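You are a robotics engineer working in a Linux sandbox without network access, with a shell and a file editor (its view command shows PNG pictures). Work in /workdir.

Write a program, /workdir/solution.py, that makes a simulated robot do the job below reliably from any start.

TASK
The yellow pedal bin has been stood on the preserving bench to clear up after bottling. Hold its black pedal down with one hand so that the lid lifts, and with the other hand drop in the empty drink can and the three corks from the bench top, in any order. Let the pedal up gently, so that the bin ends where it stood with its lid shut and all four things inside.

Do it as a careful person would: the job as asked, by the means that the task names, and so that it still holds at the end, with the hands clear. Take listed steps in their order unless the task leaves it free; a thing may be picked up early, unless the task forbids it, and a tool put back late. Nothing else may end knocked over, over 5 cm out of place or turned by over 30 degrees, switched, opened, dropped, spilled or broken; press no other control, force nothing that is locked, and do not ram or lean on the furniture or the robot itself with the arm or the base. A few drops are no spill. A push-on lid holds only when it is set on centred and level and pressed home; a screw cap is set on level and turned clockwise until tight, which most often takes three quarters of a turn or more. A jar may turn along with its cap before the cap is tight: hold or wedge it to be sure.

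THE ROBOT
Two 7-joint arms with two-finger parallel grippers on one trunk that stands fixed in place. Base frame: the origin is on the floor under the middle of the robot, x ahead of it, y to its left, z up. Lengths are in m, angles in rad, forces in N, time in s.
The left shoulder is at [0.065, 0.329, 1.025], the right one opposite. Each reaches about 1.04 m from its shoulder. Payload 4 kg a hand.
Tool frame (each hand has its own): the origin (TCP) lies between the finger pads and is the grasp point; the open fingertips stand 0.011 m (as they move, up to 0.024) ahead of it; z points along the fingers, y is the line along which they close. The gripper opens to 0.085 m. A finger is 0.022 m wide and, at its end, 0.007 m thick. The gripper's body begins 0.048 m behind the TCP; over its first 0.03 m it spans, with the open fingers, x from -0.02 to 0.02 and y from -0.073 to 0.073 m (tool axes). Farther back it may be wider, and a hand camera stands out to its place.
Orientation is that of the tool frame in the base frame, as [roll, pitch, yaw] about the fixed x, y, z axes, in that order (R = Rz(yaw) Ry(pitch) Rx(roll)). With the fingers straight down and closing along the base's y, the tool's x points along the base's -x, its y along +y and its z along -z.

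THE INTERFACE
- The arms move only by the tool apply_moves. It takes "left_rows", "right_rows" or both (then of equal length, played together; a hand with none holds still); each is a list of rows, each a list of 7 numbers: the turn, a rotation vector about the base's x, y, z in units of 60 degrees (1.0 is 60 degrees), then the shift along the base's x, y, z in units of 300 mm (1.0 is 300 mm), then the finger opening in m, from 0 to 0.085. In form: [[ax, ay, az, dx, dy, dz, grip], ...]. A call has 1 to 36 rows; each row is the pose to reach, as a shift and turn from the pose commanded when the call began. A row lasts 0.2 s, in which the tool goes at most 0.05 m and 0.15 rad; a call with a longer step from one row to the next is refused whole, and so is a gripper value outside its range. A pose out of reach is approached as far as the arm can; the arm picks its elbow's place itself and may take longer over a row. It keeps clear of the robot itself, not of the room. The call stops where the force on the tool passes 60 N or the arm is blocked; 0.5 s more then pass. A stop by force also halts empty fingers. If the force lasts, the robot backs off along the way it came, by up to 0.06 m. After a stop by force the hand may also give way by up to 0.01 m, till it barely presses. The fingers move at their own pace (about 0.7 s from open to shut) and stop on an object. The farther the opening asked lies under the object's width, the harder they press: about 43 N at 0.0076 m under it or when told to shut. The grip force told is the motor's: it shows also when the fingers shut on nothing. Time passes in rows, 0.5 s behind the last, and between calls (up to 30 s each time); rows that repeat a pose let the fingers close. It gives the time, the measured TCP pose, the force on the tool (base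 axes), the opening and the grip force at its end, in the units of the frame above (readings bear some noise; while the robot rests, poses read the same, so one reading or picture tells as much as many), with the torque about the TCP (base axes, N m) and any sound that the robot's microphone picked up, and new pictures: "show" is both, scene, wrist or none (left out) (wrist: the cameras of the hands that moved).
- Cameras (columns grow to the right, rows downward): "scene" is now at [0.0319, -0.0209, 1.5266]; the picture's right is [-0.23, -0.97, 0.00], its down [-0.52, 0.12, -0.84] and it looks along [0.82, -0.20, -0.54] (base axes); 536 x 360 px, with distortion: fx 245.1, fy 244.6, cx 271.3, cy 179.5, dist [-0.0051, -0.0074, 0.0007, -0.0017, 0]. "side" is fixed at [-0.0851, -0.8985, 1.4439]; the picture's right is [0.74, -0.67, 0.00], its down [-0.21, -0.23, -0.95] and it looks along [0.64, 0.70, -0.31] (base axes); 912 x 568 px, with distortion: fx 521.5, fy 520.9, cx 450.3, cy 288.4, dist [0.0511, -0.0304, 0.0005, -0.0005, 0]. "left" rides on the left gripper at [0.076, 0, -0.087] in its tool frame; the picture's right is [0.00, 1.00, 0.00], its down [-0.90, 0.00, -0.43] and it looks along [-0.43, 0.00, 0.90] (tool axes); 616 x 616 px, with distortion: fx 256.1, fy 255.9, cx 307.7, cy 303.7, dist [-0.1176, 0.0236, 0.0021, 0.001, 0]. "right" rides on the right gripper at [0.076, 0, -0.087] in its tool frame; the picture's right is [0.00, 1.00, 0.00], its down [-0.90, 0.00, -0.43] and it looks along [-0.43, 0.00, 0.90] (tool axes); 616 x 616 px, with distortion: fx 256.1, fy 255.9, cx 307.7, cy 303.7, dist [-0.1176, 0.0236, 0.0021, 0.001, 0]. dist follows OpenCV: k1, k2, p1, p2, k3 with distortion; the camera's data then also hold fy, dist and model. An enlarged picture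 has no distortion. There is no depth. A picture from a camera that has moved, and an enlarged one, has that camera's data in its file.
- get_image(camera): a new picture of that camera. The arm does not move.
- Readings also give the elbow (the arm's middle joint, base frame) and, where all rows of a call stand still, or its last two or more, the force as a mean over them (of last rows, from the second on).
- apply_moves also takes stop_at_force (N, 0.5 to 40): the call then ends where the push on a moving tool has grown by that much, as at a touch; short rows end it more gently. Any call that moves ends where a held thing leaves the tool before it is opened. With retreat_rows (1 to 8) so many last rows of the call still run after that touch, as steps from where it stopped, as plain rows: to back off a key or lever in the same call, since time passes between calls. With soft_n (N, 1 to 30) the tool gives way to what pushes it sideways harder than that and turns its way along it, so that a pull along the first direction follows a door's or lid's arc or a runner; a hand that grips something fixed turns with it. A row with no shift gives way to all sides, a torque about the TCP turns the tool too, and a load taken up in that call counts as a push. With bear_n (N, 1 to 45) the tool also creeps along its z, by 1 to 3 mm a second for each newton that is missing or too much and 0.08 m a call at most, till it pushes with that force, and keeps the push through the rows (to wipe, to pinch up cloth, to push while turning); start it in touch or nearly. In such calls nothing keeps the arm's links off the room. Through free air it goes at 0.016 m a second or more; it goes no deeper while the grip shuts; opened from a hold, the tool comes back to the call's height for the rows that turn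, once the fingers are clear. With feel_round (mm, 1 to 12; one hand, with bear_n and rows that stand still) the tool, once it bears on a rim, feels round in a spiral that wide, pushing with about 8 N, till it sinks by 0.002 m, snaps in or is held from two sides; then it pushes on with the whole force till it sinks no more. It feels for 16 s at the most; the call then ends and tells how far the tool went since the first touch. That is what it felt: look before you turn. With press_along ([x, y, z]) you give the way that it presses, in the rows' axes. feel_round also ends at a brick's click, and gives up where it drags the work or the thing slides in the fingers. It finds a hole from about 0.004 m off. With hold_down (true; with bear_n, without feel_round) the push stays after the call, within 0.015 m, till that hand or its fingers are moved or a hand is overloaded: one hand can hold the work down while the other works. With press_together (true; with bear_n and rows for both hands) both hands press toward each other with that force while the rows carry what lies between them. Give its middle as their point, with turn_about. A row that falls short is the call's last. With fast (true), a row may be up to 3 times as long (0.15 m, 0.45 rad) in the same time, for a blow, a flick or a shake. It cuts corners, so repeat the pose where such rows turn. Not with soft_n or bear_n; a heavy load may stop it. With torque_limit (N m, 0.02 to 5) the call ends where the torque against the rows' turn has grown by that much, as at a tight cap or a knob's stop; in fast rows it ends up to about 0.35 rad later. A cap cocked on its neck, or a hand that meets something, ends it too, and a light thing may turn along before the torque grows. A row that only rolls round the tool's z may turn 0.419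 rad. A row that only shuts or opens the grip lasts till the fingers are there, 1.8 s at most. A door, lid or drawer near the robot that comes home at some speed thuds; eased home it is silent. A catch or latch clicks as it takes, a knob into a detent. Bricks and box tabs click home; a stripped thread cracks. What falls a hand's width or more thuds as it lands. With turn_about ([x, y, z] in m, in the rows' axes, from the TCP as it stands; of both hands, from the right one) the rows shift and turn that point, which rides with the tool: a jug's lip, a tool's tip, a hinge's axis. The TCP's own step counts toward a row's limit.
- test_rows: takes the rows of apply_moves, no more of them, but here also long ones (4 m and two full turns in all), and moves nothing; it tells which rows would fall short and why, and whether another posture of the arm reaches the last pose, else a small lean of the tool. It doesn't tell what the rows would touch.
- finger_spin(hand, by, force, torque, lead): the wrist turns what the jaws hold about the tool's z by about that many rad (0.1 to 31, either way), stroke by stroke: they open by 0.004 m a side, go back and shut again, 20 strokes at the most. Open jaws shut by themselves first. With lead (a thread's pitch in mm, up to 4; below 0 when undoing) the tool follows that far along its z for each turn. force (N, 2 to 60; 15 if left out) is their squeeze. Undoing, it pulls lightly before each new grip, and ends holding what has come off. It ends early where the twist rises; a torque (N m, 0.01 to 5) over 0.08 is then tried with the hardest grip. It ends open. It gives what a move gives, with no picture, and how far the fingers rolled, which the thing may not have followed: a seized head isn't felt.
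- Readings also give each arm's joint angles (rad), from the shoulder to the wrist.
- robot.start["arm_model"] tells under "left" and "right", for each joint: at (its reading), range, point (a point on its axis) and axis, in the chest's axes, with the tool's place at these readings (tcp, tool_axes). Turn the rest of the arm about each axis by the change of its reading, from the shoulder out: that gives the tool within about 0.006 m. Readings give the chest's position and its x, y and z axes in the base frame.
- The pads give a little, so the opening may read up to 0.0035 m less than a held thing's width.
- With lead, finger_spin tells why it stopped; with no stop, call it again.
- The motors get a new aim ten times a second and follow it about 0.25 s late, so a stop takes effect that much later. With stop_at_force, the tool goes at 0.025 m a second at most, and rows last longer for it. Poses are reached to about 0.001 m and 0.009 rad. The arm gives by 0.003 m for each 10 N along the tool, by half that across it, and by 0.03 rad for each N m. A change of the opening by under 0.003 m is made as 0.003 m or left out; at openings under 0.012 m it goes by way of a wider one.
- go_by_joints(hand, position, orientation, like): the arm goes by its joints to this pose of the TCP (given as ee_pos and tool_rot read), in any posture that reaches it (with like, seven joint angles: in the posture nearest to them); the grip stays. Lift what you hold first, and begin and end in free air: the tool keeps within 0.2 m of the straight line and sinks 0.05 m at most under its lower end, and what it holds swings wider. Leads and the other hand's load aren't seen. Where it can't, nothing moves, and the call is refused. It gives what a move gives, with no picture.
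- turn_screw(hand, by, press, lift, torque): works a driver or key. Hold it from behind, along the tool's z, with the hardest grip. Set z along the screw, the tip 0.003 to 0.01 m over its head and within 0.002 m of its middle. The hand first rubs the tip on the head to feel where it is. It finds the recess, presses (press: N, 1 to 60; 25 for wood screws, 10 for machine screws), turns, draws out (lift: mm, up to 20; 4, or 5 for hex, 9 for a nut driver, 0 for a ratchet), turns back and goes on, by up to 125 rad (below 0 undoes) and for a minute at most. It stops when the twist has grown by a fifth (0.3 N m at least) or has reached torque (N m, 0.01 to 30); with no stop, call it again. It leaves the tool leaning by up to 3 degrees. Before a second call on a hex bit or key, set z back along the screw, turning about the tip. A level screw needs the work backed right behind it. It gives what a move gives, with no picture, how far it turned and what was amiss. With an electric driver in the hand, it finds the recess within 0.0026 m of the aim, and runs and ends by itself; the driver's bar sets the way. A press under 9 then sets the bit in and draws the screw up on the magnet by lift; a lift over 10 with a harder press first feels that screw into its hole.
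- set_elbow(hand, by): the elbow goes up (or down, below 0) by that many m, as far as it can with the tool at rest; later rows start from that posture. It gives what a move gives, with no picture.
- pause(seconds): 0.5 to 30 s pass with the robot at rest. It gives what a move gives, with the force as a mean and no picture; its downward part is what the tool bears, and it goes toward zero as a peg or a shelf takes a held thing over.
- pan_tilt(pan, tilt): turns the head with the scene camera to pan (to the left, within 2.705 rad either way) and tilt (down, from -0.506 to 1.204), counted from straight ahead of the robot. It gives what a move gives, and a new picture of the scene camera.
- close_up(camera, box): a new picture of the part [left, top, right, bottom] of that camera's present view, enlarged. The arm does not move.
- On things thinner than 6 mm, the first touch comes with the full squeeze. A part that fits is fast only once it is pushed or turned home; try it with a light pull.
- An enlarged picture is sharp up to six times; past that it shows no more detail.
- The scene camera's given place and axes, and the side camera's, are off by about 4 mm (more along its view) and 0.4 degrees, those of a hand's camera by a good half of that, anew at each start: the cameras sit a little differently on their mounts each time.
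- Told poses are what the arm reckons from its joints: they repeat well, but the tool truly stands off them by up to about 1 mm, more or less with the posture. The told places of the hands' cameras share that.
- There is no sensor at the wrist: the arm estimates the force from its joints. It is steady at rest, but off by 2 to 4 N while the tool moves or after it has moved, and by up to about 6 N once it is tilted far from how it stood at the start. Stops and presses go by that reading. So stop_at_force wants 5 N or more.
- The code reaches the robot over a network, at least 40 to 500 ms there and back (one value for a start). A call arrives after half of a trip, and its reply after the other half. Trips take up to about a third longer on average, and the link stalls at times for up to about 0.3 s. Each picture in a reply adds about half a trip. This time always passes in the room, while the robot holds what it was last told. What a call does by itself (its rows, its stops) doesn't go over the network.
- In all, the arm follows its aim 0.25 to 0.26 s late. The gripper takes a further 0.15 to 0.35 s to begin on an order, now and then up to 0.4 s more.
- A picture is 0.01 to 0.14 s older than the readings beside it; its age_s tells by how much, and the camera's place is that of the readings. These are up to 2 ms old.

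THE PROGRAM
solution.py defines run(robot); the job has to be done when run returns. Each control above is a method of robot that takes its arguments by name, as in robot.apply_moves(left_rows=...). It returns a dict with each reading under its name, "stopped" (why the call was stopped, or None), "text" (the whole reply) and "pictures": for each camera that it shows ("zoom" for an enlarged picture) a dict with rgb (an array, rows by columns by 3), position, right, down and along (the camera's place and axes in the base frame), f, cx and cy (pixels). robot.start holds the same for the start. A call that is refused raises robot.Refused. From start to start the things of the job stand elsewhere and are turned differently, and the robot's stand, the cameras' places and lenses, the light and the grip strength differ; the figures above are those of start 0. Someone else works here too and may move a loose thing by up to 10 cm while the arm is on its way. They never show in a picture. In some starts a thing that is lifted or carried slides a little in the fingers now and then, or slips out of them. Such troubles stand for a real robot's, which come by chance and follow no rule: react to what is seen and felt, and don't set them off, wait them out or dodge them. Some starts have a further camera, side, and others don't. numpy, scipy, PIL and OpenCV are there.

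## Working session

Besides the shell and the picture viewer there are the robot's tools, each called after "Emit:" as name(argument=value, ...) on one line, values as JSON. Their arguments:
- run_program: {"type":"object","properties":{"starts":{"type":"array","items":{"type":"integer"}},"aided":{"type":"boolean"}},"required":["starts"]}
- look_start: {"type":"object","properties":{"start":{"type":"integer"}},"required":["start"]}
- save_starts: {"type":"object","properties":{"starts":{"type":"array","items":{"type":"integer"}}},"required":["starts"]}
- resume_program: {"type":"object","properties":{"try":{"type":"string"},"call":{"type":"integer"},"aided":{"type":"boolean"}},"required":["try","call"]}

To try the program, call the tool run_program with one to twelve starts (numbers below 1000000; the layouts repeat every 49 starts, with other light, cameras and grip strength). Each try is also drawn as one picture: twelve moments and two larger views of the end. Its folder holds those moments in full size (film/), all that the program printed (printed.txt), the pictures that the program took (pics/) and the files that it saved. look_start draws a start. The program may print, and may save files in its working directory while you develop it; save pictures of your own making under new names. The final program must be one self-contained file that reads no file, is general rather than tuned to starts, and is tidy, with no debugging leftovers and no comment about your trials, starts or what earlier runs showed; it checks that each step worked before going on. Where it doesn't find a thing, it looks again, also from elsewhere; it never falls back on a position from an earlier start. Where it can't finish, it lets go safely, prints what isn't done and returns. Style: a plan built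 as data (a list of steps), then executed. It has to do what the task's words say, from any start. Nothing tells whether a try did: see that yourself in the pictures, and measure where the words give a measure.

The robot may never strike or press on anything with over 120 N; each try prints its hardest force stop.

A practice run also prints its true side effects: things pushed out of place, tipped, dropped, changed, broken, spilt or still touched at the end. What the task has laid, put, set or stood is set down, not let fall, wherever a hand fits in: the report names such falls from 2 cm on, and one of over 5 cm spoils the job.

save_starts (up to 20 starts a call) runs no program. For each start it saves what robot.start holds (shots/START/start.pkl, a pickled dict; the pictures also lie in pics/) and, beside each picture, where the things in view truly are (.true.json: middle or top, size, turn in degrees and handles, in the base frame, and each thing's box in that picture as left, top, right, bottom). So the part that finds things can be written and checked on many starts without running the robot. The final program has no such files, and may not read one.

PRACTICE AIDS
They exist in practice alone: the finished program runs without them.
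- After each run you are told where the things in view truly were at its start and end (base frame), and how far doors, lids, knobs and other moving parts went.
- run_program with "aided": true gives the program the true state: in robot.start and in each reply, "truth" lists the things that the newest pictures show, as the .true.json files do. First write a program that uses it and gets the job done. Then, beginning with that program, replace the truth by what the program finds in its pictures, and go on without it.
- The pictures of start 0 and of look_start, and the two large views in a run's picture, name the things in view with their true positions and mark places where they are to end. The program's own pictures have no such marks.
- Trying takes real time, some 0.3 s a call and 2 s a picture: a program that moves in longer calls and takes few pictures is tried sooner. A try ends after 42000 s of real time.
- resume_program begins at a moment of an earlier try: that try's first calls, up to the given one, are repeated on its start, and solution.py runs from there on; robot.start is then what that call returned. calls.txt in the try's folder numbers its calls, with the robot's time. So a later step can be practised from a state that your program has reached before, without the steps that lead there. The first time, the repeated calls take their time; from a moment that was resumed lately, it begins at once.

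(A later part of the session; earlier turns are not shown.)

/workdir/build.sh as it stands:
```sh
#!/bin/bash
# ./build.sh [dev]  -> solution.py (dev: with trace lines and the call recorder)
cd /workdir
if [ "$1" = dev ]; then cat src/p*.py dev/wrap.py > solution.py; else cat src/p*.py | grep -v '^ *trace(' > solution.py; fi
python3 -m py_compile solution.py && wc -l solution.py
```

```bash
cd /workdir; cat src/p5*.py src/p6*.py
```

```text
# ---------------------------------------------------------------- choosing poses

NO_LOAD = np.zeros((0, 4))
TIP = (0.0, 0.0, 0.02)  # the middle of the shut fingertips
LOOK_BACK = 0.1         # a thing is looked at from this far behind its grasp
LONGEST_HOP = 0.35
TIGHT = -0.01           # how far the generous hand model may overlap where nothing else fits
SQUEEZE = {"can": 0.004, "cork": 0.006}
WALL_TOUCH, WALL_CLEAR = 0.13, 0.168  # the fingertips' distance from the bin's axis


@dataclass
class Choice:
    """A chosen pose, or several, with its cost."""
    poses: np.ndarray
    cost: float


@dataclass
class Space:
    """What one arm has to keep clear of."""
    arm: Arm
    solids: list
    other_arm: np.ndarray

    def clearance(self, poses, opening, load=NO_LOAD, touching=(), low=False):
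        """The least gap at each pose (below 0 if out of reach), and the reach to spare.

        The fingers may meet the solids in `touching`. With `low`, they may come close to the bench.
        """
        links, spare = self.arm.limb(poses)
        gaps, reached = np.full(spare.shape, -1.0), spare > 0
        if reached.any():
            links, places, axes = links[reached], poses[reached][:, :3], frames(poses[reached])
            hand = placed(hand_balls(opening), places, axes)
            front = placed(np.concatenate([finger_balls(opening), load]), places, axes)
            whole = np.concatenate([hand, front], 1)
            gaps[reached] = np.min([
                gap_to(self.solids, whole), gap_to(touching, hand), gap_to([*self.solids, *touching], links) - 0.015,
                gap_to([Balls(self.other_arm), TRUNK], np.concatenate([whole, links], 1)) - 0.025,
                ((whole[..., 2] - whole[..., 3]).min(1) - BENCH_Z) * (6.0 if low else 1.0)], 0)
        return gaps, spare

    def costs(self, options, opening, least=0.004, **details):
        """The cost of tight gaps and short reach for options [n, k, 6]; infinite where one does not fit."""
        costs = np.full(len(options), np.inf)
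        fits = (self.arm.limb(options)[1] > 0).all(1)
        gaps, spare = (values.min(1) for values in self.clearance(options[fits], opening, **details))
        tight = 2 * ramp(gaps, 0.03, 0.0) ** 2 + ramp(spare, 0.04, 0.0) ** 2 + 500 * np.maximum(0.004 - gaps, 0)
        costs[fits] = np.where(gaps > least, tight, np.inf)
        return costs

    def route(self, start, goal, opening, load=NO_LOAD, bench=None):
        """Poses that lead from start to goal by clear straight legs. A load stays over the bench."""
        ends = np.array([start, goal])
        end_gaps, end_spare = self.clearance(ends, opening, load)

        def fits(poses):
            away = np.stack([travel(poses, end) for end in ends], -1)
            good = self.clearance(poses, opening, load)[0] >= np.minimum(margin, (end_gaps - 0.003 + 0.1 * away).min(-1))
            good |= (away[..., 0] < 0.04) & (end_spare[0] <= 0)
            if len(load):
                good &= bench.inset(poses[..., :3]) >= min(0.05, bench.inset(ends[:, :3]).min() - 0.015)
            return good

        def clear(firsts, lasts):
            firsts, lasts = np.broadcast_arrays(firsts, lasts)
            good = fits(between(firsts, lasts, 8)).all(-1)
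            if good.any():
                count = int(travel(firsts[good], lasts[good]).max() / 0.015) + 2
                good[good] = fits(between(firsts[good], lasts[good], count)).all(-1)
            return good

        def grown(ways, nodes):
            """The ways by which nodes are reached, straight from where the ways begin or from their nearest end."""
            tips = np.array([way[-1] for way in ways])
            parents, good = np.zeros(len(nodes), int), clear(tips[0], nodes)
            if len(ways) > 1:
                parents[~good] = 1 + travel(tips[1:, None], nodes[~good]).argmin(0)
                good[~good] = clear(tips[parents[~good]], nodes[~good])
            return {i: ways[parents[i]] + [nodes[i]] for i in np.nonzero(good)[0]}

        random = np.random.default_rng(0)
        for margin, count in ((0.035, 600), (0.022, 600), (0.012, 1000), (0.005, 3000)):
            if clear(ends[:1], ends[1:])[0]:
                return [goal]
            nodes = start + random.uniform(-0.2, 1.2, (count, 2)).clip(0, 1).repeat(3, 1) * (goal - start)
            nodes += random.normal(size=(count, 6)) * random.uniform(0, 1, (count, 1)) * [.2, .2, .15, 25, 20, 10]
            nodes = nodes[fits(nodes)]
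            nodes = nodes[np.argsort(travel(start, nodes) + travel(nodes, goal))]
            outward, inward = [[start]], [[goal]]
            for batch in np.array_split(nodes, len(nodes) // 30 + 1):
                firsts, lasts = grown(outward, batch), grown(inward, batch)
                ways = [firsts[i][1:] + lasts[i][-2::-1] for i in firsts if i in lasts]
                if ways:
                    return min(ways, key=len)
                outward, inward = outward + list(firsts.values()), inward + list(lasts.values())
        raise Trouble("there is no clear way for the arm")

    def hop(self, joints, start, goal, opening, load):
        """The farthest pose on a straight leg that the joints can go to evenly without straying into anything."""
        while travel(start, goal) > 0.025:
            gap = self.clearance(between(start, goal, 7)[1:-1], opening, load)[0].min()
            if (self.arm.straying(joints, goal, (start + goal) / 2) < np.clip(0.5 * gap, 0.003, 0.03)
                    and travel(start, goal) < LONGEST_HOP):
                break
            goal = start + 0.75 * (goal - start)
        return goal


def travel(a, b):
    """How far the hand goes between poses, turning included."""
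    return np.hypot(np.linalg.norm(a[..., :3] - b[..., :3], axis=-1),
                    0.003 * np.linalg.norm(a[..., 3:] - b[..., 3:], axis=-1))


def cheapest(options, costs):
    best = np.argmin(costs) if len(costs) else None
    return Choice(options[best], costs[best]) if best is not None and np.isfinite(costs[best]) else None


def opening_for(thing):
    return FULL_OPEN if thing.kind == "can" else 0.048 if thing.lying is None else 0.064


def grasp_options(space, thing):
    """Poses [n, 5, 6] that come in on a thing and lift it, and their costs."""
    bearing, (radius, length) = space.arm.bearing(thing.xy), SIZES[thing.kind]

    def weigh(angles, aside, least):
        pitch = np.radians(angles[:, 1])
        height = radius if thing.lying is not None else length - min(0.028, 0.4 * length)
        height = np.maximum(height, 0.0035 + 0.0125 * np.sin(pitch) + 0.011 * np.abs(np.cos(pitch)))
        grasps = aimed(at_height(thing.xy, BENCH_Z) + height[:, None] * UP, angles, (0, aside, 0.012))
        options = np.stack([backed(grasps, back) for back in (LOOK_BACK, 0.06, 0.03, 0)] + [lifted(grasps)], 1)
        awkward = ((angles[:, 1] - 70) / 40) ** 2 + ((angles[:, 0] - bearing) / 100) ** 2
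        return options, space.costs(options, opening_for(thing), least, low=True) + awkward

    headings = bearing + np.arange(-100.0, 101.0, 10.0)
    if thing.lying is not None:
        headings = thing.lying + np.arange(-360.0, 361.0, 180.0 if thing.kind == "can" else 90.0)
        headings = (headings[np.abs(headings - bearing) < 110, None] + [-8, 0, 8]).ravel()
    angles = grid(headings, np.arange(30.0, 91.0, 7.5), [0])
    options, costs = weigh(angles, 0.0, 2.5 * TIGHT)
    if costs.min() < 3.5 or np.isinf(costs).all():
        return options, np.where(costs < 5.0, costs, np.inf)
    # In a tight place, the angles are refined and the fingers go in off centre.
    angles = (angles[np.argsort(costs)[:6], None] + grid((-6, -3, 0, 3, 6), (-3.75, 0), [0])).reshape(-1, 3)
    options, costs = zip(*(weigh(angles, aside, TIGHT) for aside in (-0.005, 0.0, 0.005)))
    return np.concatenate(options), np.concatenate(costs)


def lifted(grasps):
    return backed(shifted(grasps, 0.03 * UP), 0.02)


def load_of(thing, grasp):
    """Spheres in the tool frame for a thing in the fingers."""
    balls = thing.balls()
    return np.c_[(balls[:, :3] - grasp[:3]) @ frames(grasp), balls[:, 3] + 0.003]


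def choose_look(space, spot, opening, distances=(0.2, 0.26), pitch=70.0):
    """A pose from which the hand camera sees the bench around a spot, at about this pitch."""
    bearing = space.arm.bearing(spot)
    angles = grid(bearing + np.arange(-60.0, 61.0, 15.0), (20, 35, 50, 65, 80), [0])
    options = np.concatenate([aimed(spot, angles, (0, 0, ahead)) for ahead in distances])[:, None]
    return cheapest(options, space.costs(options, opening) + ((options[:, 0, 4] - pitch) / 40) ** 2
                    + ((options[:, 0, 3] - bearing) / 80) ** 2)


def choose_drop(space, bin_, load, opening):
    """Poses before and at the place from which a load falls into the open bin."""
    bearing = space.arm.bearing(bin_.xy)
    shifts = grid((0, 0.02, 0.04), (0, 0.025, 0.05), (0.04, 0.065, 0.09, 0.12))
    points = at_height(bin_.xy, BIN_RIM_Z) + shifts @ [level(bin_.yaw), -level(bearing), UP]
    angles = grid(bearing + np.arange(-48.0, 49.0, 12.0), np.arange(-12.0, 73.0, 12.0), [0])
    drops = aimed(points[:, None], angles, load[:, :3].mean(0)).reshape(-1, 6)
    balls = placed(load, drops[:, :3], frames(drops))
    to_rim = BIN_MOUTH - (apart(balls, bin_.xy) + balls[..., 3]).max(1)
    drops, to_rim = drops[to_rim > 0.015], to_rim[to_rim > 0.015]
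    options = np.stack([shifted(drops, -0.07 * level(drops[:, 3])), drops], 1)
    return cheapest(options, space.costs(options, opening, load=load) + ramp(to_rim, 0.06, 0.0) ** 2
                    + 4 * (drops[:, 2] - BIN_RIM_Z) + ((drops[:, 3] - bearing) / 80) ** 2)


def choose_press(space, bin_, side):
    """Poses for the shut fingertips: off the pedal, over it, on it and at the end of its travel."""
    bearing = space.arm.bearing(bin_.xy)
    inward = bearing + wrap(bin_.yaw + 180 - bearing)
    angles = grid(inward + np.arange(-80.0, 81.0, 10.0), np.arange(20.0, 71.0, 10.0), (-90, -45, 0, 45, 90))
    aside = np.repeat((-0.02, 0.0, 0.02), len(angles))
    spots = bin_.pedal_spot() + 0.008 * UP + aside[:, None] * level(bin_.yaw + 90)
    on = aimed(spots, np.tile(angles, (3, 1)), TIP)
    over = shifted(on, 0.015 * UP)
    options = np.stack([backed(over, 0.08), over, on, shifted(on, -PEDAL_TRAVEL * UP)], 1)
    outward = -OUTWARD[side] * (on[:, 3] - bearing)
    return cheapest(options, space.costs(options, 0.0, low=True) + 15 * np.abs(aside) + (on[:, 5] / 120) ** 2
                    + ((on[:, 4] - 48) / 40) ** 2 + ((outward - 30) / 60) ** 2)


def wall_poses(xy, grip, distance, turn=0.0):
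    """A hand's poses by the bin's wall. Its grip is [place round the bin, z, heading, pitch, roll]."""
    points = at_height(xy, 0.0) + distance * level(grip[..., 0] + turn) + grip[..., 1:2] * UP
    return aimed(points, grip[..., 2:], TIP)


def choose_stroke(spaces, bin_, turn):
    """Each hand's grip for turning the bin between two fingertips, and how far one stroke turns; or None."""
    axis, step = heading_of(bin_.xy), 5.0
    offsets, best = np.arange(-60.0, 61.0, step), (np.inf, None)
    for z in (0.96, 1.0, 1.04, 1.08, 1.12):
        grips, costs = {}, {}
        for side in SIDES:
            angles = grid(axis - OUTWARD[side] * np.arange(-10.0, 81.0, 7.5), (14, 26, 38), (-90 * OUTWARD[side], 0))
            places = grid(axis + 90 * OUTWARD[side] + offsets, [z])
            grip = grips[side] = np.array([[[*place, *angle] for place in places] for angle in angles])
            options = np.stack([wall_poses(bin_.xy, grip, r) for r in (WALL_TOUCH, WALL_CLEAR)], 2)
            wall = [post(bin_.xy, BIN_RADIUS - 0.01, BIN_TOP_Z)]
            cost = spaces[side].costs(options.reshape(-1, 2, 6), 0.0, touching=wall).reshape(grip.shape[:2])
            costs[side] = cost + ((grip[..., 3] - 20) / 40) ** 2 + 0.3 * (grip[..., 4] == 0) + 8 * (z - BENCH_Z)
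        for steps in range(2, int(np.clip(np.ceil(abs(turn) / step), 2, 9)) + 1):
            windows = {side: sliding_window_view(costs[side], steps + 1, 1).max(2) for side in SIDES}
            left, right = np.meshgrid(*(np.arange(windows[side].shape[1]) for side in SIDES), indexing="ij")
            skew = step * np.abs(left - right)  # unless the two places are nearly opposite, the bin slips out
            total = windows["left"].min(0)[left] + windows["right"].min(0)[right] + (skew / 6) ** 2 - 0.5 * steps
            total[skew > 15] = np.inf
            if total.min() < best[0]:
                firsts = dict(zip(SIDES, np.unravel_index(total.argmin(), total.shape)))
                chosen = {side: grips[side][windows[side][:, i].argmin(), i + steps * (turn < 0)]
                          for side, i in firsts.items()}
                best = total.min(), (chosen, np.sign(turn) * min(step * steps, abs(turn)))
    return best[1]


# ---------------------------------------------------------------- planning

MOVE_COST, SETBACK_COST, LEFT_OUT_COST = 2.0, 3.0, 20.0
CAN_LOAD = np.array([[0, 0, z, 0.041] for z in (0.004, 0.042, 0.079)])


@dataclass
class Approach:
    """One way to do the job: how far the bin is turned, which hand presses, and what the other can drop in."""
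    turn: float
    pedal_hand: str
    cost: float = 0.0
    moves: list = field(default_factory=list)  # what is moved over first: hand, thing, new place
    things: list = field(default_factory=list)


class Planner:
    """Weighs the ways to get the things that lie about into the bin."""

    def __init__(self, room, arms, parks, setbacks):
        self.room, self.arms = room, arms
        self.setbacks = {thing: sum(apart(thing.xy, xy) < 0.03 for xy in setbacks) for thing in room.things}
        self.parked = {side: arms[side].balls_in(parks[side], FULL_OPEN) for side in SIDES}

    def space(self, side, solids, other_arm=None):
        return Space(self.arms[side], solids, self.parked[OTHER[side]] if other_arm is None else other_arm)

    def best(self, turned):
        """The cheapest approach for a bin that has been turned by so much already."""
        best = Approach(0.0, "", LEFT_OUT_COST * len(self.room.things) + 10.0)
        if not self.room.things:
            return best
        turns = [turn for turn in np.arange(-180.0, 181.0, 15.0) if abs(turn + turned) <= 200]
        approaches = [Approach(turn, side, abs(turn) / 40 + (2.5 if turn and not turned else 0.0))
                      for turn in sorted(turns, key=abs) for side in SIDES]
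        can_turn = choose_stroke({side: self.space(side, self.room.surroundings(self.room.things)
                                                   + self.room.bin.swept()) for side in SIDES}, self.room.bin, 30.0)
        for approach in approaches:
            if approach.cost < best.cost and (can_turn or not approach.turn):
                self.weigh(approach, best.cost)
                best = min(best, approach, key=lambda a: a.cost)
        return best

    def weigh(self, approach, limit):
        """Works out an approach's moves and its cost, as long as that stays under the limit."""
        room, pedal_hand, drop_hand = self.room, approach.pedal_hand, OTHER[approach.pedal_hand]
        turned = replace(room.bin, yaw=room.bin.yaw + approach.turn)
        opened, fixed = replace(turned, is_open=True), room.surroundings(room.things)
        sweep = [Bin(room.bin.xy, yaw).part("pedal")
                 for yaw in np.linspace(room.bin.yaw, turned.yaw, int(abs(approach.turn) / 10) + 1)]
        gaps = gap_to(fixed, np.array([np.c_[pedal.corners(), np.zeros(8)] for pedal in sweep]))
        press = choose_press(self.space(pedal_hand, fixed + turned.solids(pedal=False)), turned, pedal_hand)
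        if not press or gaps.min() < min(0.012, gaps[0] - 0.003):
            approach.cost = np.inf
            return
        pressing = self.arms[pedal_hand].balls_in(press.poses[-1], 0.0)
        drop = choose_drop(self.space(drop_hand, fixed + opened.solids(), pressing), opened, CAN_LOAD, FULL_OPEN)
        approach.cost += press.cost + drop.cost if drop else np.inf
        taken = sweep + [Balls(self.arms[pedal_hand].balls_in(pose, 0.0)) for pose in press.poses]
        standing_now = list(room.things)

        def grasp_cost(thing, others):
            if gap_to(taken, thing.balls()) < 0.015:
                return np.inf
            solids = fixed + opened.solids() + [other.solid() for other in others]
            return grasp_options(self.space(drop_hand, solids, pressing), thing)[1].min()

        costs = {}
        for thing in room.things:
            if approach.cost + sum(min(cost, MOVE_COST) for cost in costs.values()) >= limit:
                approach.cost = np.inf
                return
            costs[thing] = grasp_cost(thing, set(room.things) - {thing}) + SETBACK_COST * self.setbacks[thing] ** 2
        for thing in sorted(room.things, key=lambda t: np.linalg.norm(t.xy)):
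            cost, others = costs[thing], [other for other in standing_now if other is not thing]
            if cost > MOVE_COST + 0.5 and approach.cost + MOVE_COST < limit:
                move_cost, hand, moved = self.best_move(thing, others, grasp_cost)
                move_cost += SETBACK_COST * max(self.setbacks[thing] - 1, 0) ** 2
                if move_cost < min(cost, LEFT_OUT_COST):
                    cost, standing_now = move_cost, others + [moved]
                    approach.moves.append((hand, thing, moved.xy))
            approach.cost += min(cost, LEFT_OUT_COST)
            approach.things += [thing] * bool(cost < LEFT_OUT_COST)

    def best_move(self, thing, others, grasp_cost):
        """The cost, the hand and the moved thing for the best place to move a thing over to."""
        room = self.room
        solids = room.solids(room.things) + [other.solid() for other in others]
        picks = {side: grasp_options(self.space(side, solids), thing) for side in SIDES}
        best = (np.inf, None, None)
        for place, place_cost in room.free_places(thing, solids):
            if MOVE_COST + place_cost >= best[0]:
                break
            moved = replace(thing, xy=place)
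            cost = MOVE_COST + place_cost + grasp_cost(moved, others)
            for side in SIDES if cost < best[0] else ():
                pick, pick_costs = picks[side]
                both = pick_costs + set_down_costs(self.space(side, solids), moved, pick)
                best = min(best, (cost + 0.5 * both.min(), side, moved), key=lambda move: move[0])
        return best


def set_down_costs(space, moved, picks):
    """For each way to pick a thing up, the cost of setting it down with the same pitch."""
    options, costs = grasp_options(space, moved)
    return np.where(np.abs(picks[:, None, 0, 4] - options[None, :, 0, 4]) < 4, costs, np.inf).min(1)
```

```bash
cd /workdir; cat src/p7*.py; sed -n 1,290p src/p8*.py
```

```text
# ---------------------------------------------------------------- the robot

FREE, NEAR = 0.025, 0.012  # metres per row
HEAD_TILT = 0.66
BENCH_TILES = [[u, v, u + 180, v + 120] for v in (65, 178) for u in (0, 178, 356)]


class Body:
    """Moves the robot in terms of poses, and keeps its latest readings."""

    def __init__(self, robot):
        self.robot, self.state = robot, dict(robot.start)
        self.arms = {side: Arm(robot.start, side) for side in SIDES}
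        self.angles = {}
        self.opening = {side: FULL_OPEN for side in SIDES}
        self.head_shift = np.zeros(3)  # what is known of the error in the head camera's place

    def call(self, control, **arguments):
        try:
            reply = getattr(self.robot, control)(**arguments)
        except self.robot.Refused as refusal:
            raise Trouble(f"{control} was refused: {refusal}") from refusal
        self.state.update(reply)
        return reply

    def read(self, side, name):
        return np.array(self.state[f"{side}_{name}"], float)

    def place(self, side):
        return self.read(side, "ee_pos")

    def pose(self, side):
        return np.r_[self.place(side), self.angles[side]]

    def balls(self, side):
        return self.arms[side].balls_at(self.read(side, "joint angles"), float(self.read(side, "finger_gap")))

    def holds(self, side):
        return self.read(side, "grip_force") > 3.0 and self.read(side, "finger_gap") > 0.012

    def play(self, shifts, turns=None, **options):
        """Plays rows of shifts and turns from the pose commanded last. Tells whether they were cut short."""
        rows = {}
        for side, shift in shifts.items():
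            turn = turns[side] if turns else np.zeros_like(shift)
            grip = np.full(len(shift), self.opening[side])
            rows[f"{side}_rows"] = np.c_[turn / (np.pi / 3), shift / 0.3, grip].tolist()
        return bool(self.call("apply_moves", **rows, **options)["stopped"])

    def nudge(self, shifts, step, **options):
        """Shifts one hand or both from where they are commanded to be, also when they press on something."""
        count = int(max(np.linalg.norm(shift) for shift in shifts.values()) / step) + 1
        shares = np.linspace(0, 1, count + 1)[1:, None]
        return self.play({side: shares * shift for side, shift in shifts.items()}, **options)

    def grip(self, side, opening):
        if opening != self.opening[side]:
            self.opening[side] = opening
            self.play({side: np.zeros((2, 3))})

    def reckon(self, side, way):
        """Notes how far along some poses a hand has got. Tells whether that is to their end."""
        now = Rotation.from_euler("xyz", self.read(side, "tool_rot"))
        misses = (np.linalg.norm(way[:, :3] - self.place(side), axis=1)
                  + 0.1 * (Rotation.from_matrix(frames(way)) * now.inv()).magnitude())
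        arrived = misses[-1] < 0.012 and not self.state["stopped"]
        self.angles[side] = way[-1 if arrived else misses.argmin(), 3:]
        return arrived

    def glide(self, side, goal, step, **options):
        """Moves a hand a short way in a straight line. Tells whether it got there."""
        start, now = self.pose(side), Rotation.from_euler("xyz", self.read(side, "tool_rot"))
        count = max(np.linalg.norm(goal[:3] - start[:3]) / step, np.linalg.norm(goal[3:] - start[3:]) / 5.0)
        way = between(start, goal, int(count) + 2)
        turns = (Rotation.from_matrix(frames(way[1:])) * now.inv()).as_rotvec()
        self.play({side: way[1:, :3] - start[:3]}, {side: turns}, **options)
        return self.reckon(side, way)

    def take_posture(self, side, pose):
        """Goes to a pose by the joints, into the posture in which the arm is worked."""
        self.call("go_by_joints", hand=side, position=pose[:3].tolist(),
                  orientation=Rotation.from_matrix(frames(pose)).as_euler("xyz").tolist(),
                  like=self.arms[side].posture(pose).tolist())

    def hop(self, side, goal):
        """Goes to a pose by the joints, or in a straight line if that is refused. Tells whether it got there."""
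        way = between(self.pose(side), goal, 20)
        try:
            self.take_posture(side, goal)
        except Trouble:
            return self.glide(side, goal, FREE)
        return self.reckon(side, way)

    def all_balls(self):
        return np.concatenate([self.balls(side) for side in SIDES])

    def hand_view(self, side, from_near=True):
        picture = self.call("get_image", camera=side)["pictures"][side]
        balls = self.all_balls()
        beside_camera = np.linalg.norm(balls[:, :3] - picture["position"], axis=1) < balls[:, 3] + 0.03
        return View(picture, balls[~beside_camera], on_hand=from_near)

    def head_view(self, pan, boxes=(), around=None):
        """A view of the head camera, made sharp in some boxes or around a solid."""
        picture = self.call("pan_tilt", pan=float(np.radians(pan)), tilt=HEAD_TILT)["pictures"]["scene"]
        picture = {**picture, "position": picture["position"] + self.head_shift}
        if around is not None:
            uv = View(picture, NO_LOAD).project(around.corners())
            boxes = [np.clip([uv.min(0) - 4, uv.max(0) + 4], 0, picture["rgb"].shape[1::-1]).astype(int).ravel().tolist()]
        zooms = [self.call("close_up", camera="scene", box=box)["pictures"]["zoom"] for box in boxes]
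        return View(mosaic(picture, zooms) if zooms else picture, self.all_balls())


# ---------------------------------------------------------------- the steps

TRIES, ROUNDS = 3, 6
TURN_TOLERANCE, PLACE_TOLERANCE = 4.0, 0.01
WALL_SQUEEZE, STROKE_LAG = 0.026, 2.0  # what the arms give across a stroke in m, and along it in degrees
PEDAL_FORCE_LIMIT = 50.0


class Slipped(Trouble):
    """A thing has left the fingers."""


@dataclass
class Hold:
    """A thing in a hand, the pose in which it was taken, and its spheres in the tool frame."""
    thing: Thing
    grasp: np.ndarray
    load: np.ndarray


class Job:
    """The steps of the job, and what is known of its state."""

    def __init__(self, robot):
        self.body, self.room = Body(robot), Room()
        self.parks = {}
        self.to_do = dict(WANTED)
        self.held = {}                                   # what each hand holds
        self.home, self.bin_handled = None, False        # the bin as it stood
        self.pedal_hand = None                           # the hand on the pedal
        self.pedal_bottom, self.pedal_force = None, None  # its height there, and the force that it reads
        self.setbacks = []                               # places at which a thing could not be handled
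        self.failed_grasps = []

    # Getting about.

    def space(self, side, solids=None, without=()):
        solids = self.room.solids(without) if solids is None else solids
        return Space(self.body.arms[side], solids, self.body.balls(OTHER[side]))

    def checked(self, side, arrived):
        """Passes on whether a hand has arrived, after seeing to the pedal and to what the hand holds."""
        self.keep_pedal_down()
        if side in self.held and not self.body.holds(side):
            raise Slipped(f"a {self.held.pop(side).thing.kind} has slipped out of the fingers")
        return arrived

    def glide(self, side, pose, **options):
        return self.checked(side, self.body.glide(side, pose, NEAR, **options))

    def go(self, side, pose, without=()):
        """Takes a hand, with what it holds, to a pose by a clear way."""
        body, hold = self.body, self.held.get(side)
        load, without = (hold.load, [hold.thing]) if hold else (NO_LOAD, without)
        space, opening = self.space(side, without=without), body.opening[side]
        start = body.pose(side)
        for goal in space.route(start, pose, opening, load, self.room.bench):
            while travel(start, goal) > 0.002:
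                start = space.hop(body.read(side, "joint angles"), start, goal, opening, load)
                if not self.checked(side, body.hop(side, start)):
                    raise Trouble(f"the {side} arm did not get to where it was sent")

    def park(self, *sides):
        """Draws hands in to their shoulders, unless they hold something or are on the pedal."""
        for side in sides or SIDES:
            if side != self.pedal_hand and side not in self.held:
                self.go(side, self.parks[side])

    def get_ready(self):
        """Draws both hands in, out of the head camera's way and with the elbows up, and finds the bin."""
        body = self.body
        bin_ = find_bin([View(body.state["pictures"]["scene"], body.all_balls())])
        ahead = heading_of(bin_.xy) if bin_ else np.degrees(body.state["head pan, tilt"][0])
        for side in SIDES:
            heading = ahead + 55.0 * OUTWARD[side]
            place = at_height(body.arms[side].shoulder, 1.14) + 0.26 * level(heading)
            self.parks[side] = np.r_[place, heading, 90.0, 0.0]
        body.nudge({side: self.parks[side][:3] - body.place(side) for side in SIDES}, 0.035)
        for side in SIDES:
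            body.take_posture(side, self.parks[side])
            body.angles[side] = self.parks[side][3:]
        for pan in ahead + np.array([0.0, -30.0, 30.0]):
            view = body.head_view(pan)
            self.home = self.room.bin = find_bin([view])
            self.room.bench = self.room.bin and find_bench(view, self.room.bin)
            if self.room.bench:
                return
        raise Trouble("the bin is not to be seen on the bench")

    # Looking.

    def turned(self):
        return self.room.bin.yaw - self.home.yaw

    def missing(self):
        return sum(self.to_do.values()) - len(self.room.things)

    def note_bin(self, views, doubt, sweep=0.0):
        """Measures the bin again, maybe after a stroke. If someone else has moved it, that is its place from now on."""
        old = self.room.bin
        new = find_bin(views, old, old.yaw + np.arange(min(sweep, 0) - doubt, max(sweep, 0) + doubt, 2.0))
        if new is None:
            raise Trouble("the bin is not to be seen")
        new.yaw, new.is_open = old.yaw + wrap(new.yaw - old.yaw), old.is_open
        if not self.bin_handled or not sweep and apart(new.xy, old.xy) > 0.03:
            self.home = Bin(new.xy, new.yaw - self.turned())
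        self.room.bin = new

    def correct_head(self, view, found):
        """Shifts all that the head camera has placed by its error, as a hand camera shows it."""
        room = self.room
        errors = [new.xy - old.xy for new in sorted(found, key=lambda thing: apart(thing.xy, view.origin))
                  for old in room.things if old.rough and old.kind == new.kind and new.lying is old.lying is None
                  and apart(new.xy, old.xy) < 0.028]
        for error in errors[:1]:
            trace("head error", error)
            self.body.head_shift[:2] += error
            for solid in room.crock + room.crusher + room.clutter + room.cruet:
                solid.centre[:2] += error
            for thing in [room.bin, *room.things]:
                thing.xy = thing.xy + error * thing.rough

    def note_things(self, view):
        """Brings the things that a view shows up to date, and returns them."""
        found, shown = find_things(view, self.room), []
        if view.on_hand:
            self.correct_head(view, found)
        for kind, count in self.to_do.items():
            known, new = ([thing for thing in things if thing.kind == kind] for things in (self.room.things, found))
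            gaps = np.array([[apart(a.xy, b.xy) for b in new] for a in known]).reshape(len(known), len(new))
            pairs = {j: known[i] for i, j in zip(*linear_sum_assignment(np.sqrt(gaps)))
                     if gaps[i, j] < 0.15 or len(known) >= count and not view.on_hand}
            for j, thing in enumerate(new):
                if j in pairs:
                    pairs[j].xy, pairs[j].lying, pairs[j].rough = thing.xy, thing.lying, thing.rough
                    shown.append(pairs[j])
                elif len(known) < count:
                    known.append(thing)
                    self.room.things.append(thing)
                    shown.append(thing)
        return shown

    def survey(self):
        """Finds everything on the bench, looking again from elsewhere for what is missing."""
        body, room = self.body, self.room
        view = body.head_view(room.bench.heading + 3.0, BENCH_TILES)
        self.note_bin([view], 180.0)
        room.bench = find_bench(view, room.bin) or room.bench
        room.crock = room.crock or find_crock([view], room, 0.3)
        room.crusher = find_crusher(view, room) or room.crusher
        room.clutter, room.things = [], []
        kinds = [thing.kind for thing in find_things(view, room)]
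        self.to_do = {kind: max(count, kinds.count(kind)) for kind, count in self.to_do.items()}
        self.note_things(view)
        room.clutter = find_clutter(view, room)
        room.cruet = find_cruet(view, room) or room.cruet
        for side in SIDES:
            if not (room.crock and room.crusher and room.cruet):
                self.overlook(side, view)
        room.crock = room.crock or find_crock([view], room, 0.05)
        for pan in (25.0, -25.0):
            if self.missing():
                self.note_things(body.head_view(room.bench.heading + pan, BENCH_TILES))
        for side in SIDES:
            self.search(side)

    def overlook(self, side, head_view):
        """Looks over the bench with a hand camera, from high up, for what is hidden from the head."""
        body, room, bench = self.body, self.room, self.room.bench
        unknown = Box((0, 0), bench.heading, (bench.front + 0.15, 3), (-3, 3), (0, BIN_RIM_Z))
        spot = bench.point(bench.front + 0.25, bench.local(body.arms[side].shoulder)[1]) + 0.1 * UP
        space = self.space(side, room.solids() + [unknown])
        pose = choose_look(space, spot, body.opening[side], (0.36, 0.42, 0.48), 40.0)
        if not pose:
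            return
        self.go(side, pose.poses[0])
        view = body.hand_view(side, from_near=False)
        bin_ = find_bin([view], room.bin)
        if bin_ and apart(bin_.xy, room.bin.xy) < 0.028:
            view.origin[:2] += room.bin.xy - bin_.xy
        room.crock = room.crock or find_crock([head_view, view], room, 0.05)
        room.crusher = room.crusher or find_crusher(view, room)
        room.clutter += find_clutter(view, room)
        room.cruet = room.cruet or find_cruet(view, room)
        self.park(side)

    def search(self, side):
        """Passes a hand camera over the bench as long as something is missing."""
        bench = self.room.bench
        middle = bench.local(self.body.arms[side].shoulder)[1]
        for depth, along in grid((0.1, 0.38), (0.0, 0.25, -0.25, 0.5)):
            spot = bench.point(bench.front + depth, middle + along * OUTWARD[side])
            if self.missing() and bench.inset(spot) > 0:
                self.look_at(side, spot)
        self.park(side)

    def look_at(self, side, spot, without=()):
        """Returns the things that a hand camera sees around a spot, if it can be brought there."""
        pose = choose_look(self.space(side), spot, self.body.opening[side])
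        if not pose:
            return []
        self.go(side, pose.poses[0], without)
        return self.note_things(self.body.hand_view(side))

    def find_again(self, side, thing):
        """Looks for a thing that is not where it was thought to be."""
        body, room = self.body, self.room
        if thing in self.look_at(side, at_height(thing.xy, BENCH_Z), [thing]):
            return
        self.park(side)
        if thing not in self.note_things(body.head_view(room.bench.heading + 3.0, BENCH_TILES)):
            room.things.remove(thing)
            raise Trouble(f"a {thing.kind} is not to be seen")

    def look_at_bin(self, sides, sweep=0.0):
        bin_ = self.room.bin
        views = [self.body.head_view(heading_of(bin_.xy), around=post(bin_.xy, 0.2, BIN_TOP_Z))]
        self.note_bin(views + [self.body.hand_view(side) for side in sides], 16.0, sweep)

    def lid_is_up(self):
        """What the head camera shows of the lid; if it is hidden, whether the pedal is down."""
        bin_ = self.room.bin
        seen = mouth_shows(self.body.head_view(heading_of(bin_.xy)), bin_)
        if seen is None and self.pedal_hand:
            return abs(self.body.place(self.pedal_hand)[2] - self.pedal_bottom) < 0.004
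        return bool(seen)

    # Handling things.

    def choose_grasp(self, side, thing, place):
        space = self.space(side, without=[thing])
        options, costs = grasp_options(space, thing)
        if place is not None:
            costs = costs + set_down_costs(space, replace(thing, xy=place), options)
        for failed in self.failed_grasps:
            costs = costs + 3.0 * ramp(travel(options[:, 3], failed), 0.13, 0.03)
        choice = cheapest(options, costs + 1.5 * travel(options[:, 0], self.body.pose(side)))
        if not choice:
            raise Trouble(f"the {side} hand cannot get at a {thing.kind}")
        return choice.poses

    def line_up(self, side, thing, place):
        """Brings the open fingers in line with a thing, as seen from there. Returns the grasp's poses."""
        for _ in range(2 * TRIES):
            poses, thought = self.choose_grasp(side, thing, place), replace(thing)
            self.body.grip(side, opening_for(thing))
            self.go(side, poses[0])
            if thing not in self.note_things(self.body.hand_view(side)):
                self.find_again(side, thing)
            elif thing.is_like(thought):
                poses = shifted(poses, at_height(thing.xy - thought.xy, 0.0))
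                gaps = self.space(side, without=[thing]).clearance(poses, opening_for(thing), low=True)[0]
                if gaps.min() > 0 or gaps.min() > TIGHT and apart(thing.xy, thought.xy) < 0.003:
                    return poses
        raise Trouble(f"the {side} hand could not be lined up with a {thing.kind}")

    def pick_up(self, side, thing, place):
        """Takes a thing off the bench, in a way that allows setting it down at a place, if one is given."""
        body = self.body
        for _ in range(TRIES):
            look, high, _, grasp, lift = self.line_up(side, thing, place)
            if self.glide(side, high) and self.glide(side, grasp, stop_at_force=12):
                body.grip(side, 2 * SIZES[thing.kind][0] - SQUEEZE[thing.kind])
                if body.holds(side):
                    self.held[side] = Hold(thing, grasp, load_of(thing, grasp))
                    self.glide(side, lift)
                    return
            self.failed_grasps.append(grasp)
            body.grip(side, opening_for(thing))
            self.glide(side, look)
        raise Trouble(f"a {thing.kind} could not be picked up")

    def release(self, side):
        self.body.grip(side, opening_for(self.held.pop(side).thing))

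    def set_down(self, side, place):
        """Sets the thing in a hand down at a place, as it stood."""
        body, hold = self.body, self.held[side]
        options, costs = grasp_options(self.space(side, without=[hold.thing]), replace(hold.thing, xy=place))
        costs = costs + ((options[:, 0, 3] - hold.grasp[3]) / 120) ** 2
        choice = cheapest(options, np.where(np.abs(options[:, 0, 4] - hold.grasp[4]) < 4, costs, np.inf))
        if not choice:
            raise Trouble(f"there is no room to set a {hold.thing.kind} down")
        look, _, _, rest, lift = choice.poses
        self.go(side, lift)
        self.glide(side, shifted(rest, 0.02 * UP))
        self.glide(side, rest, stop_at_force=6)
        self.release(side)
```

```bash
cd /workdir; sed -n 290,560p src/p8*.py; cat dev/wrap.py
```

```text
        self.release(side)
        hold.thing.xy, hold.thing.rough = place, False
        self.glide(side, look)
        if hold.thing not in self.note_things(body.hand_view(side)):
            self.find_again(side, hold.thing)

    def let_fall(self, side):
        """Carries the thing in a hand over the open bin and lets go of it."""
        hold = self.held[side]
        drop = choose_drop(self.space(side, without=[hold.thing]), self.room.bin, hold.load, opening_for(hold.thing))
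        if not drop:
            raise Trouble(f"the {side} hand cannot get over the bin")
        self.go(side, drop.poses[0])
        if not self.lid_is_up():
            raise Trouble("the lid has come down")
        self.go(side, drop.poses[1])
        self.release(side)
        if self.body.holds(side):
            raise Trouble(f"a {hold.thing.kind} does not leave the fingers")
        self.room.things.remove(hold.thing)
        self.to_do[hold.thing.kind] -= 1
        self.glide(side, drop.poses[0])

    def fetch(self, side, thing, place=None):
        """Takes a thing to a place, or else into the bin, and goes after it if it slips."""
        for _ in range(TRIES):
            try:
                self.pick_up(side, thing, place)
                return self.let_fall(side) if place is None else self.set_down(side, place)
            except Slipped as slip:
                print(slip)
            thing.xy, thing.rough = self.body.place(side)[:2], False
            over_mouth = self.room.bin.is_open and apart(thing.xy, self.room.bin.xy) < BIN_RADIUS + 0.03
            self.body.grip(side, opening_for(thing))
            try:
                self.find_again(side, thing)
            except Trouble:
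                if not over_mouth or thing in self.room.things:
                    raise
                self.to_do[thing.kind] -= 1
                return None
        raise Trouble(f"a {thing.kind} keeps slipping")

    def put_back(self):
        """Sets down what the hands still hold, where it was taken or else at a free place."""
        for side, hold in list(self.held.items()):
            free = self.room.free_places(hold.thing, self.room.solids([hold.thing]))
            for place in [hold.thing.xy] + [place for place, _ in free[:20]]:
                try:
                    return self.set_down(side, place)
                except Trouble:
                    if side not in self.held:
                        raise
            raise Trouble(f"a {hold.thing.kind} could not be set down")

    def move_over(self, side, thing, place):
        self.park(OTHER[side])
        try:
            self.fetch(side, thing, place)
        except Trouble:
            self.setbacks.append(thing.xy)
            raise

    def drop_in(self, side, thing):
        """Drops a thing into the open bin. One that cannot be fetched now is left for the next round."""
        try:
            self.fetch(side, thing)
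        except Trouble as trouble:
            if side in self.held:
                raise
            print(f"a {thing.kind} is left for later: {trouble}")
            self.setbacks.append(thing.xy)

    # Handling the bin.

    def bin_error(self, goal):
        """How many tolerances the bin is off its place or off an angle from how it stood."""
        return max(abs(goal - self.turned()) / TURN_TOLERANCE, apart(self.room.bin.xy, self.home.xy) / PLACE_TOLERANCE)

    def turn_bin(self, goal):
        """Turns the bin on its place, stroke by stroke between two fingertips, for as long as that gains something."""
        body, room = self.body, self.room
        errors = [np.inf] * TRIES + [self.bin_error(goal)]
        while 1 < errors[-1] and min(errors[-TRIES:]) < min(errors[:-TRIES]) - 0.3:
            to_go, thought = goal - self.turned(), room.bin.xy
            spaces = {side: Space(body.arms[side], room.surroundings() + room.bin.swept(), NO_LOAD) for side in SIDES}
            stroke = choose_stroke(spaces, room.bin, to_go + np.copysign(STROKE_LAG, to_go))
            if not stroke:
                break
            grips, sweep = stroke
            for side in SIDES:
                body.grip(side, 0.0)
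                self.go(side, wall_poses(room.bin.xy, grips[side], WALL_CLEAR))
            if room.bin.rough:
                self.look_at_bin(SIDES)
            if apart(room.bin.xy, thought) < 0.02:
                self.stroke(grips, sweep)
                self.look_at_bin(SIDES, sweep)
            errors.append(self.bin_error(goal))
            trace("stroke", round(sweep), [g.round(2).tolist() for g in grips.values()], "turned", round(self.turned(), 1), "off", room.bin.xy - self.home.xy)
        self.park()
        if errors[-1] > 2.5:
            raise Trouble("the bin could not be turned")

    def stroke(self, grips, sweep):
        """Takes the bin between the fingertips, carries them round it and toward its place, and lets go."""
        body, xy = self.body, self.room.bin.xy
        homeward = np.clip(1.2 * (self.home.xy - xy), -0.025, 0.025)

        def tips(distance, share):
            return np.array([wall_poses(xy + share * homeward, grips[side], distance, share * sweep)[:3]
                             for side in SIDES])

        def move_tips(places, step):
            body.nudge({side: place - body.place(side) for side, place in zip(SIDES, places)}, step)

        # The squeeze goes across each arm, the way in which it is soft.
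        squeeze = {side: WALL_SQUEEZE * level(body.arms[side].bearing(xy) - 90 * OUTWARD[side]) for side in SIDES}
        arc = [tips(WALL_TOUCH, share) - tips(WALL_TOUCH, 0) for share in np.linspace(0, 1, int(abs(sweep) / 2.5) + 4)]
        self.bin_handled = True
        move_tips(tips(WALL_TOUCH, 0), 0.006)
        body.nudge(squeeze, 0.004)
        trace("squeeze", [body.read(side, "wrist_force") for side in SIDES])
        body.play(dict(zip(SIDES, np.stack(arc[1:], 1))))
        trace("arc", [body.read(side, "wrist_force") for side in SIDES])
        body.nudge({side: -shift for side, shift in squeeze.items()}, 0.006)
        move_tips(tips(WALL_CLEAR, 1), 0.008)

    def turn_back(self):
        if self.bin_handled and not self.held:
            self.turn_bin(0.0)

    def press_pedal(self, side):
        """Presses the pedal to the end of its travel, where the hand stays."""
        body, room = self.body, self.room
        self.park(OTHER[side])
        for _ in range(TRIES):
            thought = room.bin.pedal_spot()
            press = choose_press(self.space(side, room.surroundings() + room.bin.solids(pedal=False)), room.bin, side)
            if not press:
                raise Trouble(f"the {side} hand cannot get at the pedal")
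            body.grip(side, 0.0)
            self.go(side, press.poses[0])
            self.look_at_bin([side])
            _, over, _, bottom = shifted(press.poses, room.bin.pedal_spot() - thought)
            if apart(room.bin.pedal_spot(), thought) < 0.02 and self.glide(side, over):
                self.bear_down(side, bottom[2])
                if self.lid_is_up():
                    room.bin.is_open = True
                    return
                self.ease_pedal_up()
        raise Trouble("the lid does not lift")

    def bear_down(self, side, expected):
        """Lowers a hand in small steps until the pedal gives no more, at about the expected height."""
        body = self.body
        unloaded = body.read(side, "wrist_force")[2]
        for _ in range(20):
            before = body.place(side)[2]
            stopped = body.nudge({side: -0.005 * UP}, 0.0017)
            now, force = body.place(side)[2], body.read(side, "wrist_force")[2] - unloaded
            trace("press", now, expected, body.read(side, "wrist_force"))
            stalled = before - now < 0.0015 and now < expected + 0.4 * PEDAL_TRAVEL
            if stalled or stopped or force > PEDAL_FORCE_LIMIT or now < expected - 0.008:
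                break
        self.pedal_hand, self.pedal_bottom, self.pedal_force = side, now, unloaded + force

    def keep_pedal_down(self):
        """Presses again if the push on the pedal has let up, as it does whenever a move is stopped."""
        body, side = self.body, self.pedal_hand
        for _ in range(8 if side else 0):
            height, force = body.place(side)[2] - self.pedal_bottom, body.read(side, "wrist_force")[2]
            if height < -0.006 or height < 0.002 and force > self.pedal_force - 6.0:
                return
            body.nudge({side: -0.004 * UP}, 0.0017)
            trace("again", height, force)

    def ease_pedal_up(self):
        """Lets the pedal up, very slowly as the lid settles, and takes the hand off it."""
        body, side = self.body, self.pedal_hand
        if side is None:
            return
        for _ in range(40):
            to_go = self.pedal_bottom + PEDAL_TRAVEL - body.place(side)[2]
            if to_go < -0.003:
                break
            body.nudge({side: 0.0028 * UP}, 0.0006 if to_go > 0.007 else 0.00008)
            trace("ease", to_go, body.read(side, "wrist_force"))
        self.pedal_hand, self.room.bin.is_open = None, False
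        clear = shifted(body.pose(side), 0.01 * UP)
        self.glide(side, clear)
        self.glide(side, backed(clear, 0.08))

    def check_lid_shut(self):
        self.room.bin.is_open = self.lid_is_up()
        if self.room.bin.is_open:
            raise Trouble("the lid has not shut")

    def shortfalls(self):
        """What is not done."""
        lines = [f"{count} {kind}(s) not known to be in the bin" for kind, count in self.to_do.items() if count]
        if self.room.bin and self.room.bin.is_open:
            lines.append("the lid is not shut")
        if self.bin_handled and self.bin_error(0.0) > 2.5:
            lines.append("the bin does not stand as it stood")
        return lines


# ---------------------------------------------------------------- the plan

def build_plan(job):
    """The steps that get the things that lie about into the bin."""
    approach = Planner(job.room, job.body.arms, job.parks, job.setbacks).best(job.turned())
    trace(approach)
    if not approach.things:
        return []
    return ([(job.move_over, *move) for move in approach.moves]
            + [(job.turn_bin, job.turned() + approach.turn)] * bool(approach.turn)
            + [(job.press_pedal, approach.pedal_hand)]
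            + [(job.drop_in, OTHER[approach.pedal_hand], thing) for thing in approach.things])


def letting_go(job):
    """The steps that end a round, however far it got."""
    return [(job.put_back,), (job.park,), (job.ease_pedal_up,), (job.park,), (job.check_lid_shut,)]


def execute(plan, regardless=False):
    """Runs steps in order, as a rule only up to one that fails. Tells whether all of them worked."""
    worked = True
    for step, *arguments in plan:
        try:
            trace("step", step.__name__, arguments, step.__self__.body.state["time"])
            step(*arguments)
        except Trouble as trouble:
            print(f"{step.__name__}: {trouble}")
            worked = False
            if not regardless:
                break
    return worked


def run(robot):
    job = Job(robot)
    if execute([(job.get_ready,), (job.survey,)]):
        for _ in range(ROUNDS):
            plan = build_plan(job)
            if not plan:
                break
            execute(plan)
            execute(letting_go(job), regardless=True)
            if job.held or not execute([(job.survey,)]):
                break
        execute([(job.turn_back,), (job.park,)], regardless=True)
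    print("; ".join(f"Not done: {line}" for line in job.shortfalls()) or "Done.")


import pickle as _pickle, traceback as _tb, time as _time
_run = run
def trace(*a):
    with open('trace.txt', 'a') as f: print(*a, file=f)
class _Rec:
    def __init__(s, r): s._r, s.start, s.Refused, s.log = r, r.start, r.Refused, []
    def __getattr__(s, name):
        def f(**kw):
            try: out = getattr(s._r, name)(**kw)
            except s._r.Refused as e:
                s.log.append((name, kw, str(e))); raise
            s.log.append((name, kw, out))
            heard = [l for l in out.get('text', '').splitlines() if 'heard' in l]
            if out.get('stopped') or heard: trace('   [', len(s.log), name, out.get('time'), out.get('stopped'), heard, ']')
            return out
        return f
def run(robot):
    np.set_printoptions(precision=3, suppress=True, linewidth=200)
    rec = _Rec(robot); t0 = _time.time(); c0 = _time.process_time()
    try: _run(rec)
    except Exception: print(_tb.format_exc())
    print('real', round(_time.time() - t0), 'cpu', round(_time.process_time() - c0), 'calls', len(rec.log))
    _pickle.dump((dict(robot.start), rec.log), open('log.pkl', 'wb'))
```

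```bash
cd /workdir; ./build.sh dev; ls runs | tail -5; cat dev/logs.py; cat dev/show.py; cat starts.txt | head -5
```

```text
1905 solution.py
019_start43
019_start6
020_start33
020_start36
020_start43
from data import *
def calls(d):
    start,log=pickle.load(open(f'/workdir/runs/{d}/log.pkl','rb')); return start,log
class B(S.Body):
    def __init__(s,start):
        s.state=dict(start); s.arms={h:S.Arm(start,h) for h in S.SIDES}
def views(d):
    """yields (call number, kind, view) for the surveys and hand pictures of a run"""
    start,log=calls(d); b=B(start)
    for i,(n,k,o) in enumerate(log):
        if isinstance(o,str): continue
        b.state.update(o)
        if n=='pan_tilt':
            z=[]
            for n2,k2,o2 in log[i+1:]:
                if n2!='close_up': break
                z.append(o2['pictures']['zoom'])
            p=o['pictures']['scene']; balls=b.all_balls()
            yield i+1,('survey' if len(z)==6 else 'bin' if z else 'plain'),(lambda p=p,z=z,balls=balls:S.View(S.mosaic(p,z) if z else p,balls))
        if n=='get_image':
            p=o['pictures'][k['camera']]; balls=b.all_balls()
            bes=np.linalg.norm(balls[:,:3]-p['position'],axis=1)<balls[:,3]+.03
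            yield i+1,k['camera'],(lambda p=p,balls=balls[~bes]:S.View(p,balls,on_hand=True))
def room_from(v):
    b=S.find_bin([v]); be=S.find_bench(v,b); r=S.Room(b,be); r.crock=S.find_crock([v],r,.05); r.crusher=S.find_crusher(v,r); return r
def draw(v,room,things):
    o=v.rgb.copy(); be=room.bench
    for so in room.crock+room.crusher+room.clutter+room.cruet+room.bin.solids(): cv2.polylines(o,[np.int32(v.hull(so.corners()))],True,(0,255,255),1)
    for t in things: cv2.polylines(o,[np.int32(v.hull(t.solid().corners()))],True,(255,0,0),2)
    return o
from logs import *
d=sys.argv[1]; a,b=int(sys.argv[2]),int(sys.argv[3]); sides=sys.argv[4:] or S.SIDES
start,log=calls(d)
from scipy.spatial.transform import Rotation as R
def ang(o,h):
    M=R.from_euler('xyz',o[h+'_tool_rot']).as_matrix(); z=M[:,2]
    return round(float(S.heading_of(z))),round(float(np.degrees(-np.arcsin(z[2]))))
for i,(n,k,o) in enumerate(log,1):
    if a<=i<=b:
        if isinstance(o,str): print(i,n,'REFUSED',o[:100]); continue
        s=f'{i} {n[:9]} t={o.get("time")}'
        if n=='apply_moves':
            for h in sides:
                if h+'_rows' in k:
                    r=np.array(k[h+'_rows']); s+=f' {h[0]} n={len(r)} d={(r[-1,3:6]*.3).round(3)} g={r[-1,6]:.3f} -> {np.round(o[h+"_ee_pos"],3)} {ang(o,h)} F={np.round(o[h+"_wrist_force"],0)} gap={o[h+"_finger_gap"]:.4f} gf={o[h+"_grip_force"]:.0f}'
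                    if 'J' in sys.argv[0:1] or len(sys.argv)>4: s+=f' J={np.round(o[h+"_joint angles"],2)}'
            if o.get('stopped'): s+=' STOP '+o['stopped'][:70]
            if o.get('heard'): s+=' heard '+str(o['heard'])
        else: s+=' '+str({kk:(np.round(v,2) if not isinstance(v,str) else v) for kk,v in k.items()})[:90]
        print(s)
== 0 ['scene', 'right', 'left', 'side'] L [0.3736, 0.3356, 1.1293] R [0.2475, -0.6173, 1.13] head [-0.234, 0.569] [-0.0001, -0.0001, 1.0248]
    empty lemonade can [0.532, -0.604, 0.917] [0.066, 0.066, 0.115] 58.0 0 [0.86, 0.975]   
    yellow recycling bin [0.809, 0.07, 1.032] [0.25, 0.25, 0.345] -139.0 0 [0.86, 1.205]   
    cork [0.562, -0.006, 0.881] [0.024, 0.024, 0.042] -25.0 0 [0.86, 0.902]   
    cork [0.519, -0.087, 0.881] [0.024, 0.024, 0.042] -26.0 0 [0.86, 0.902]   
```

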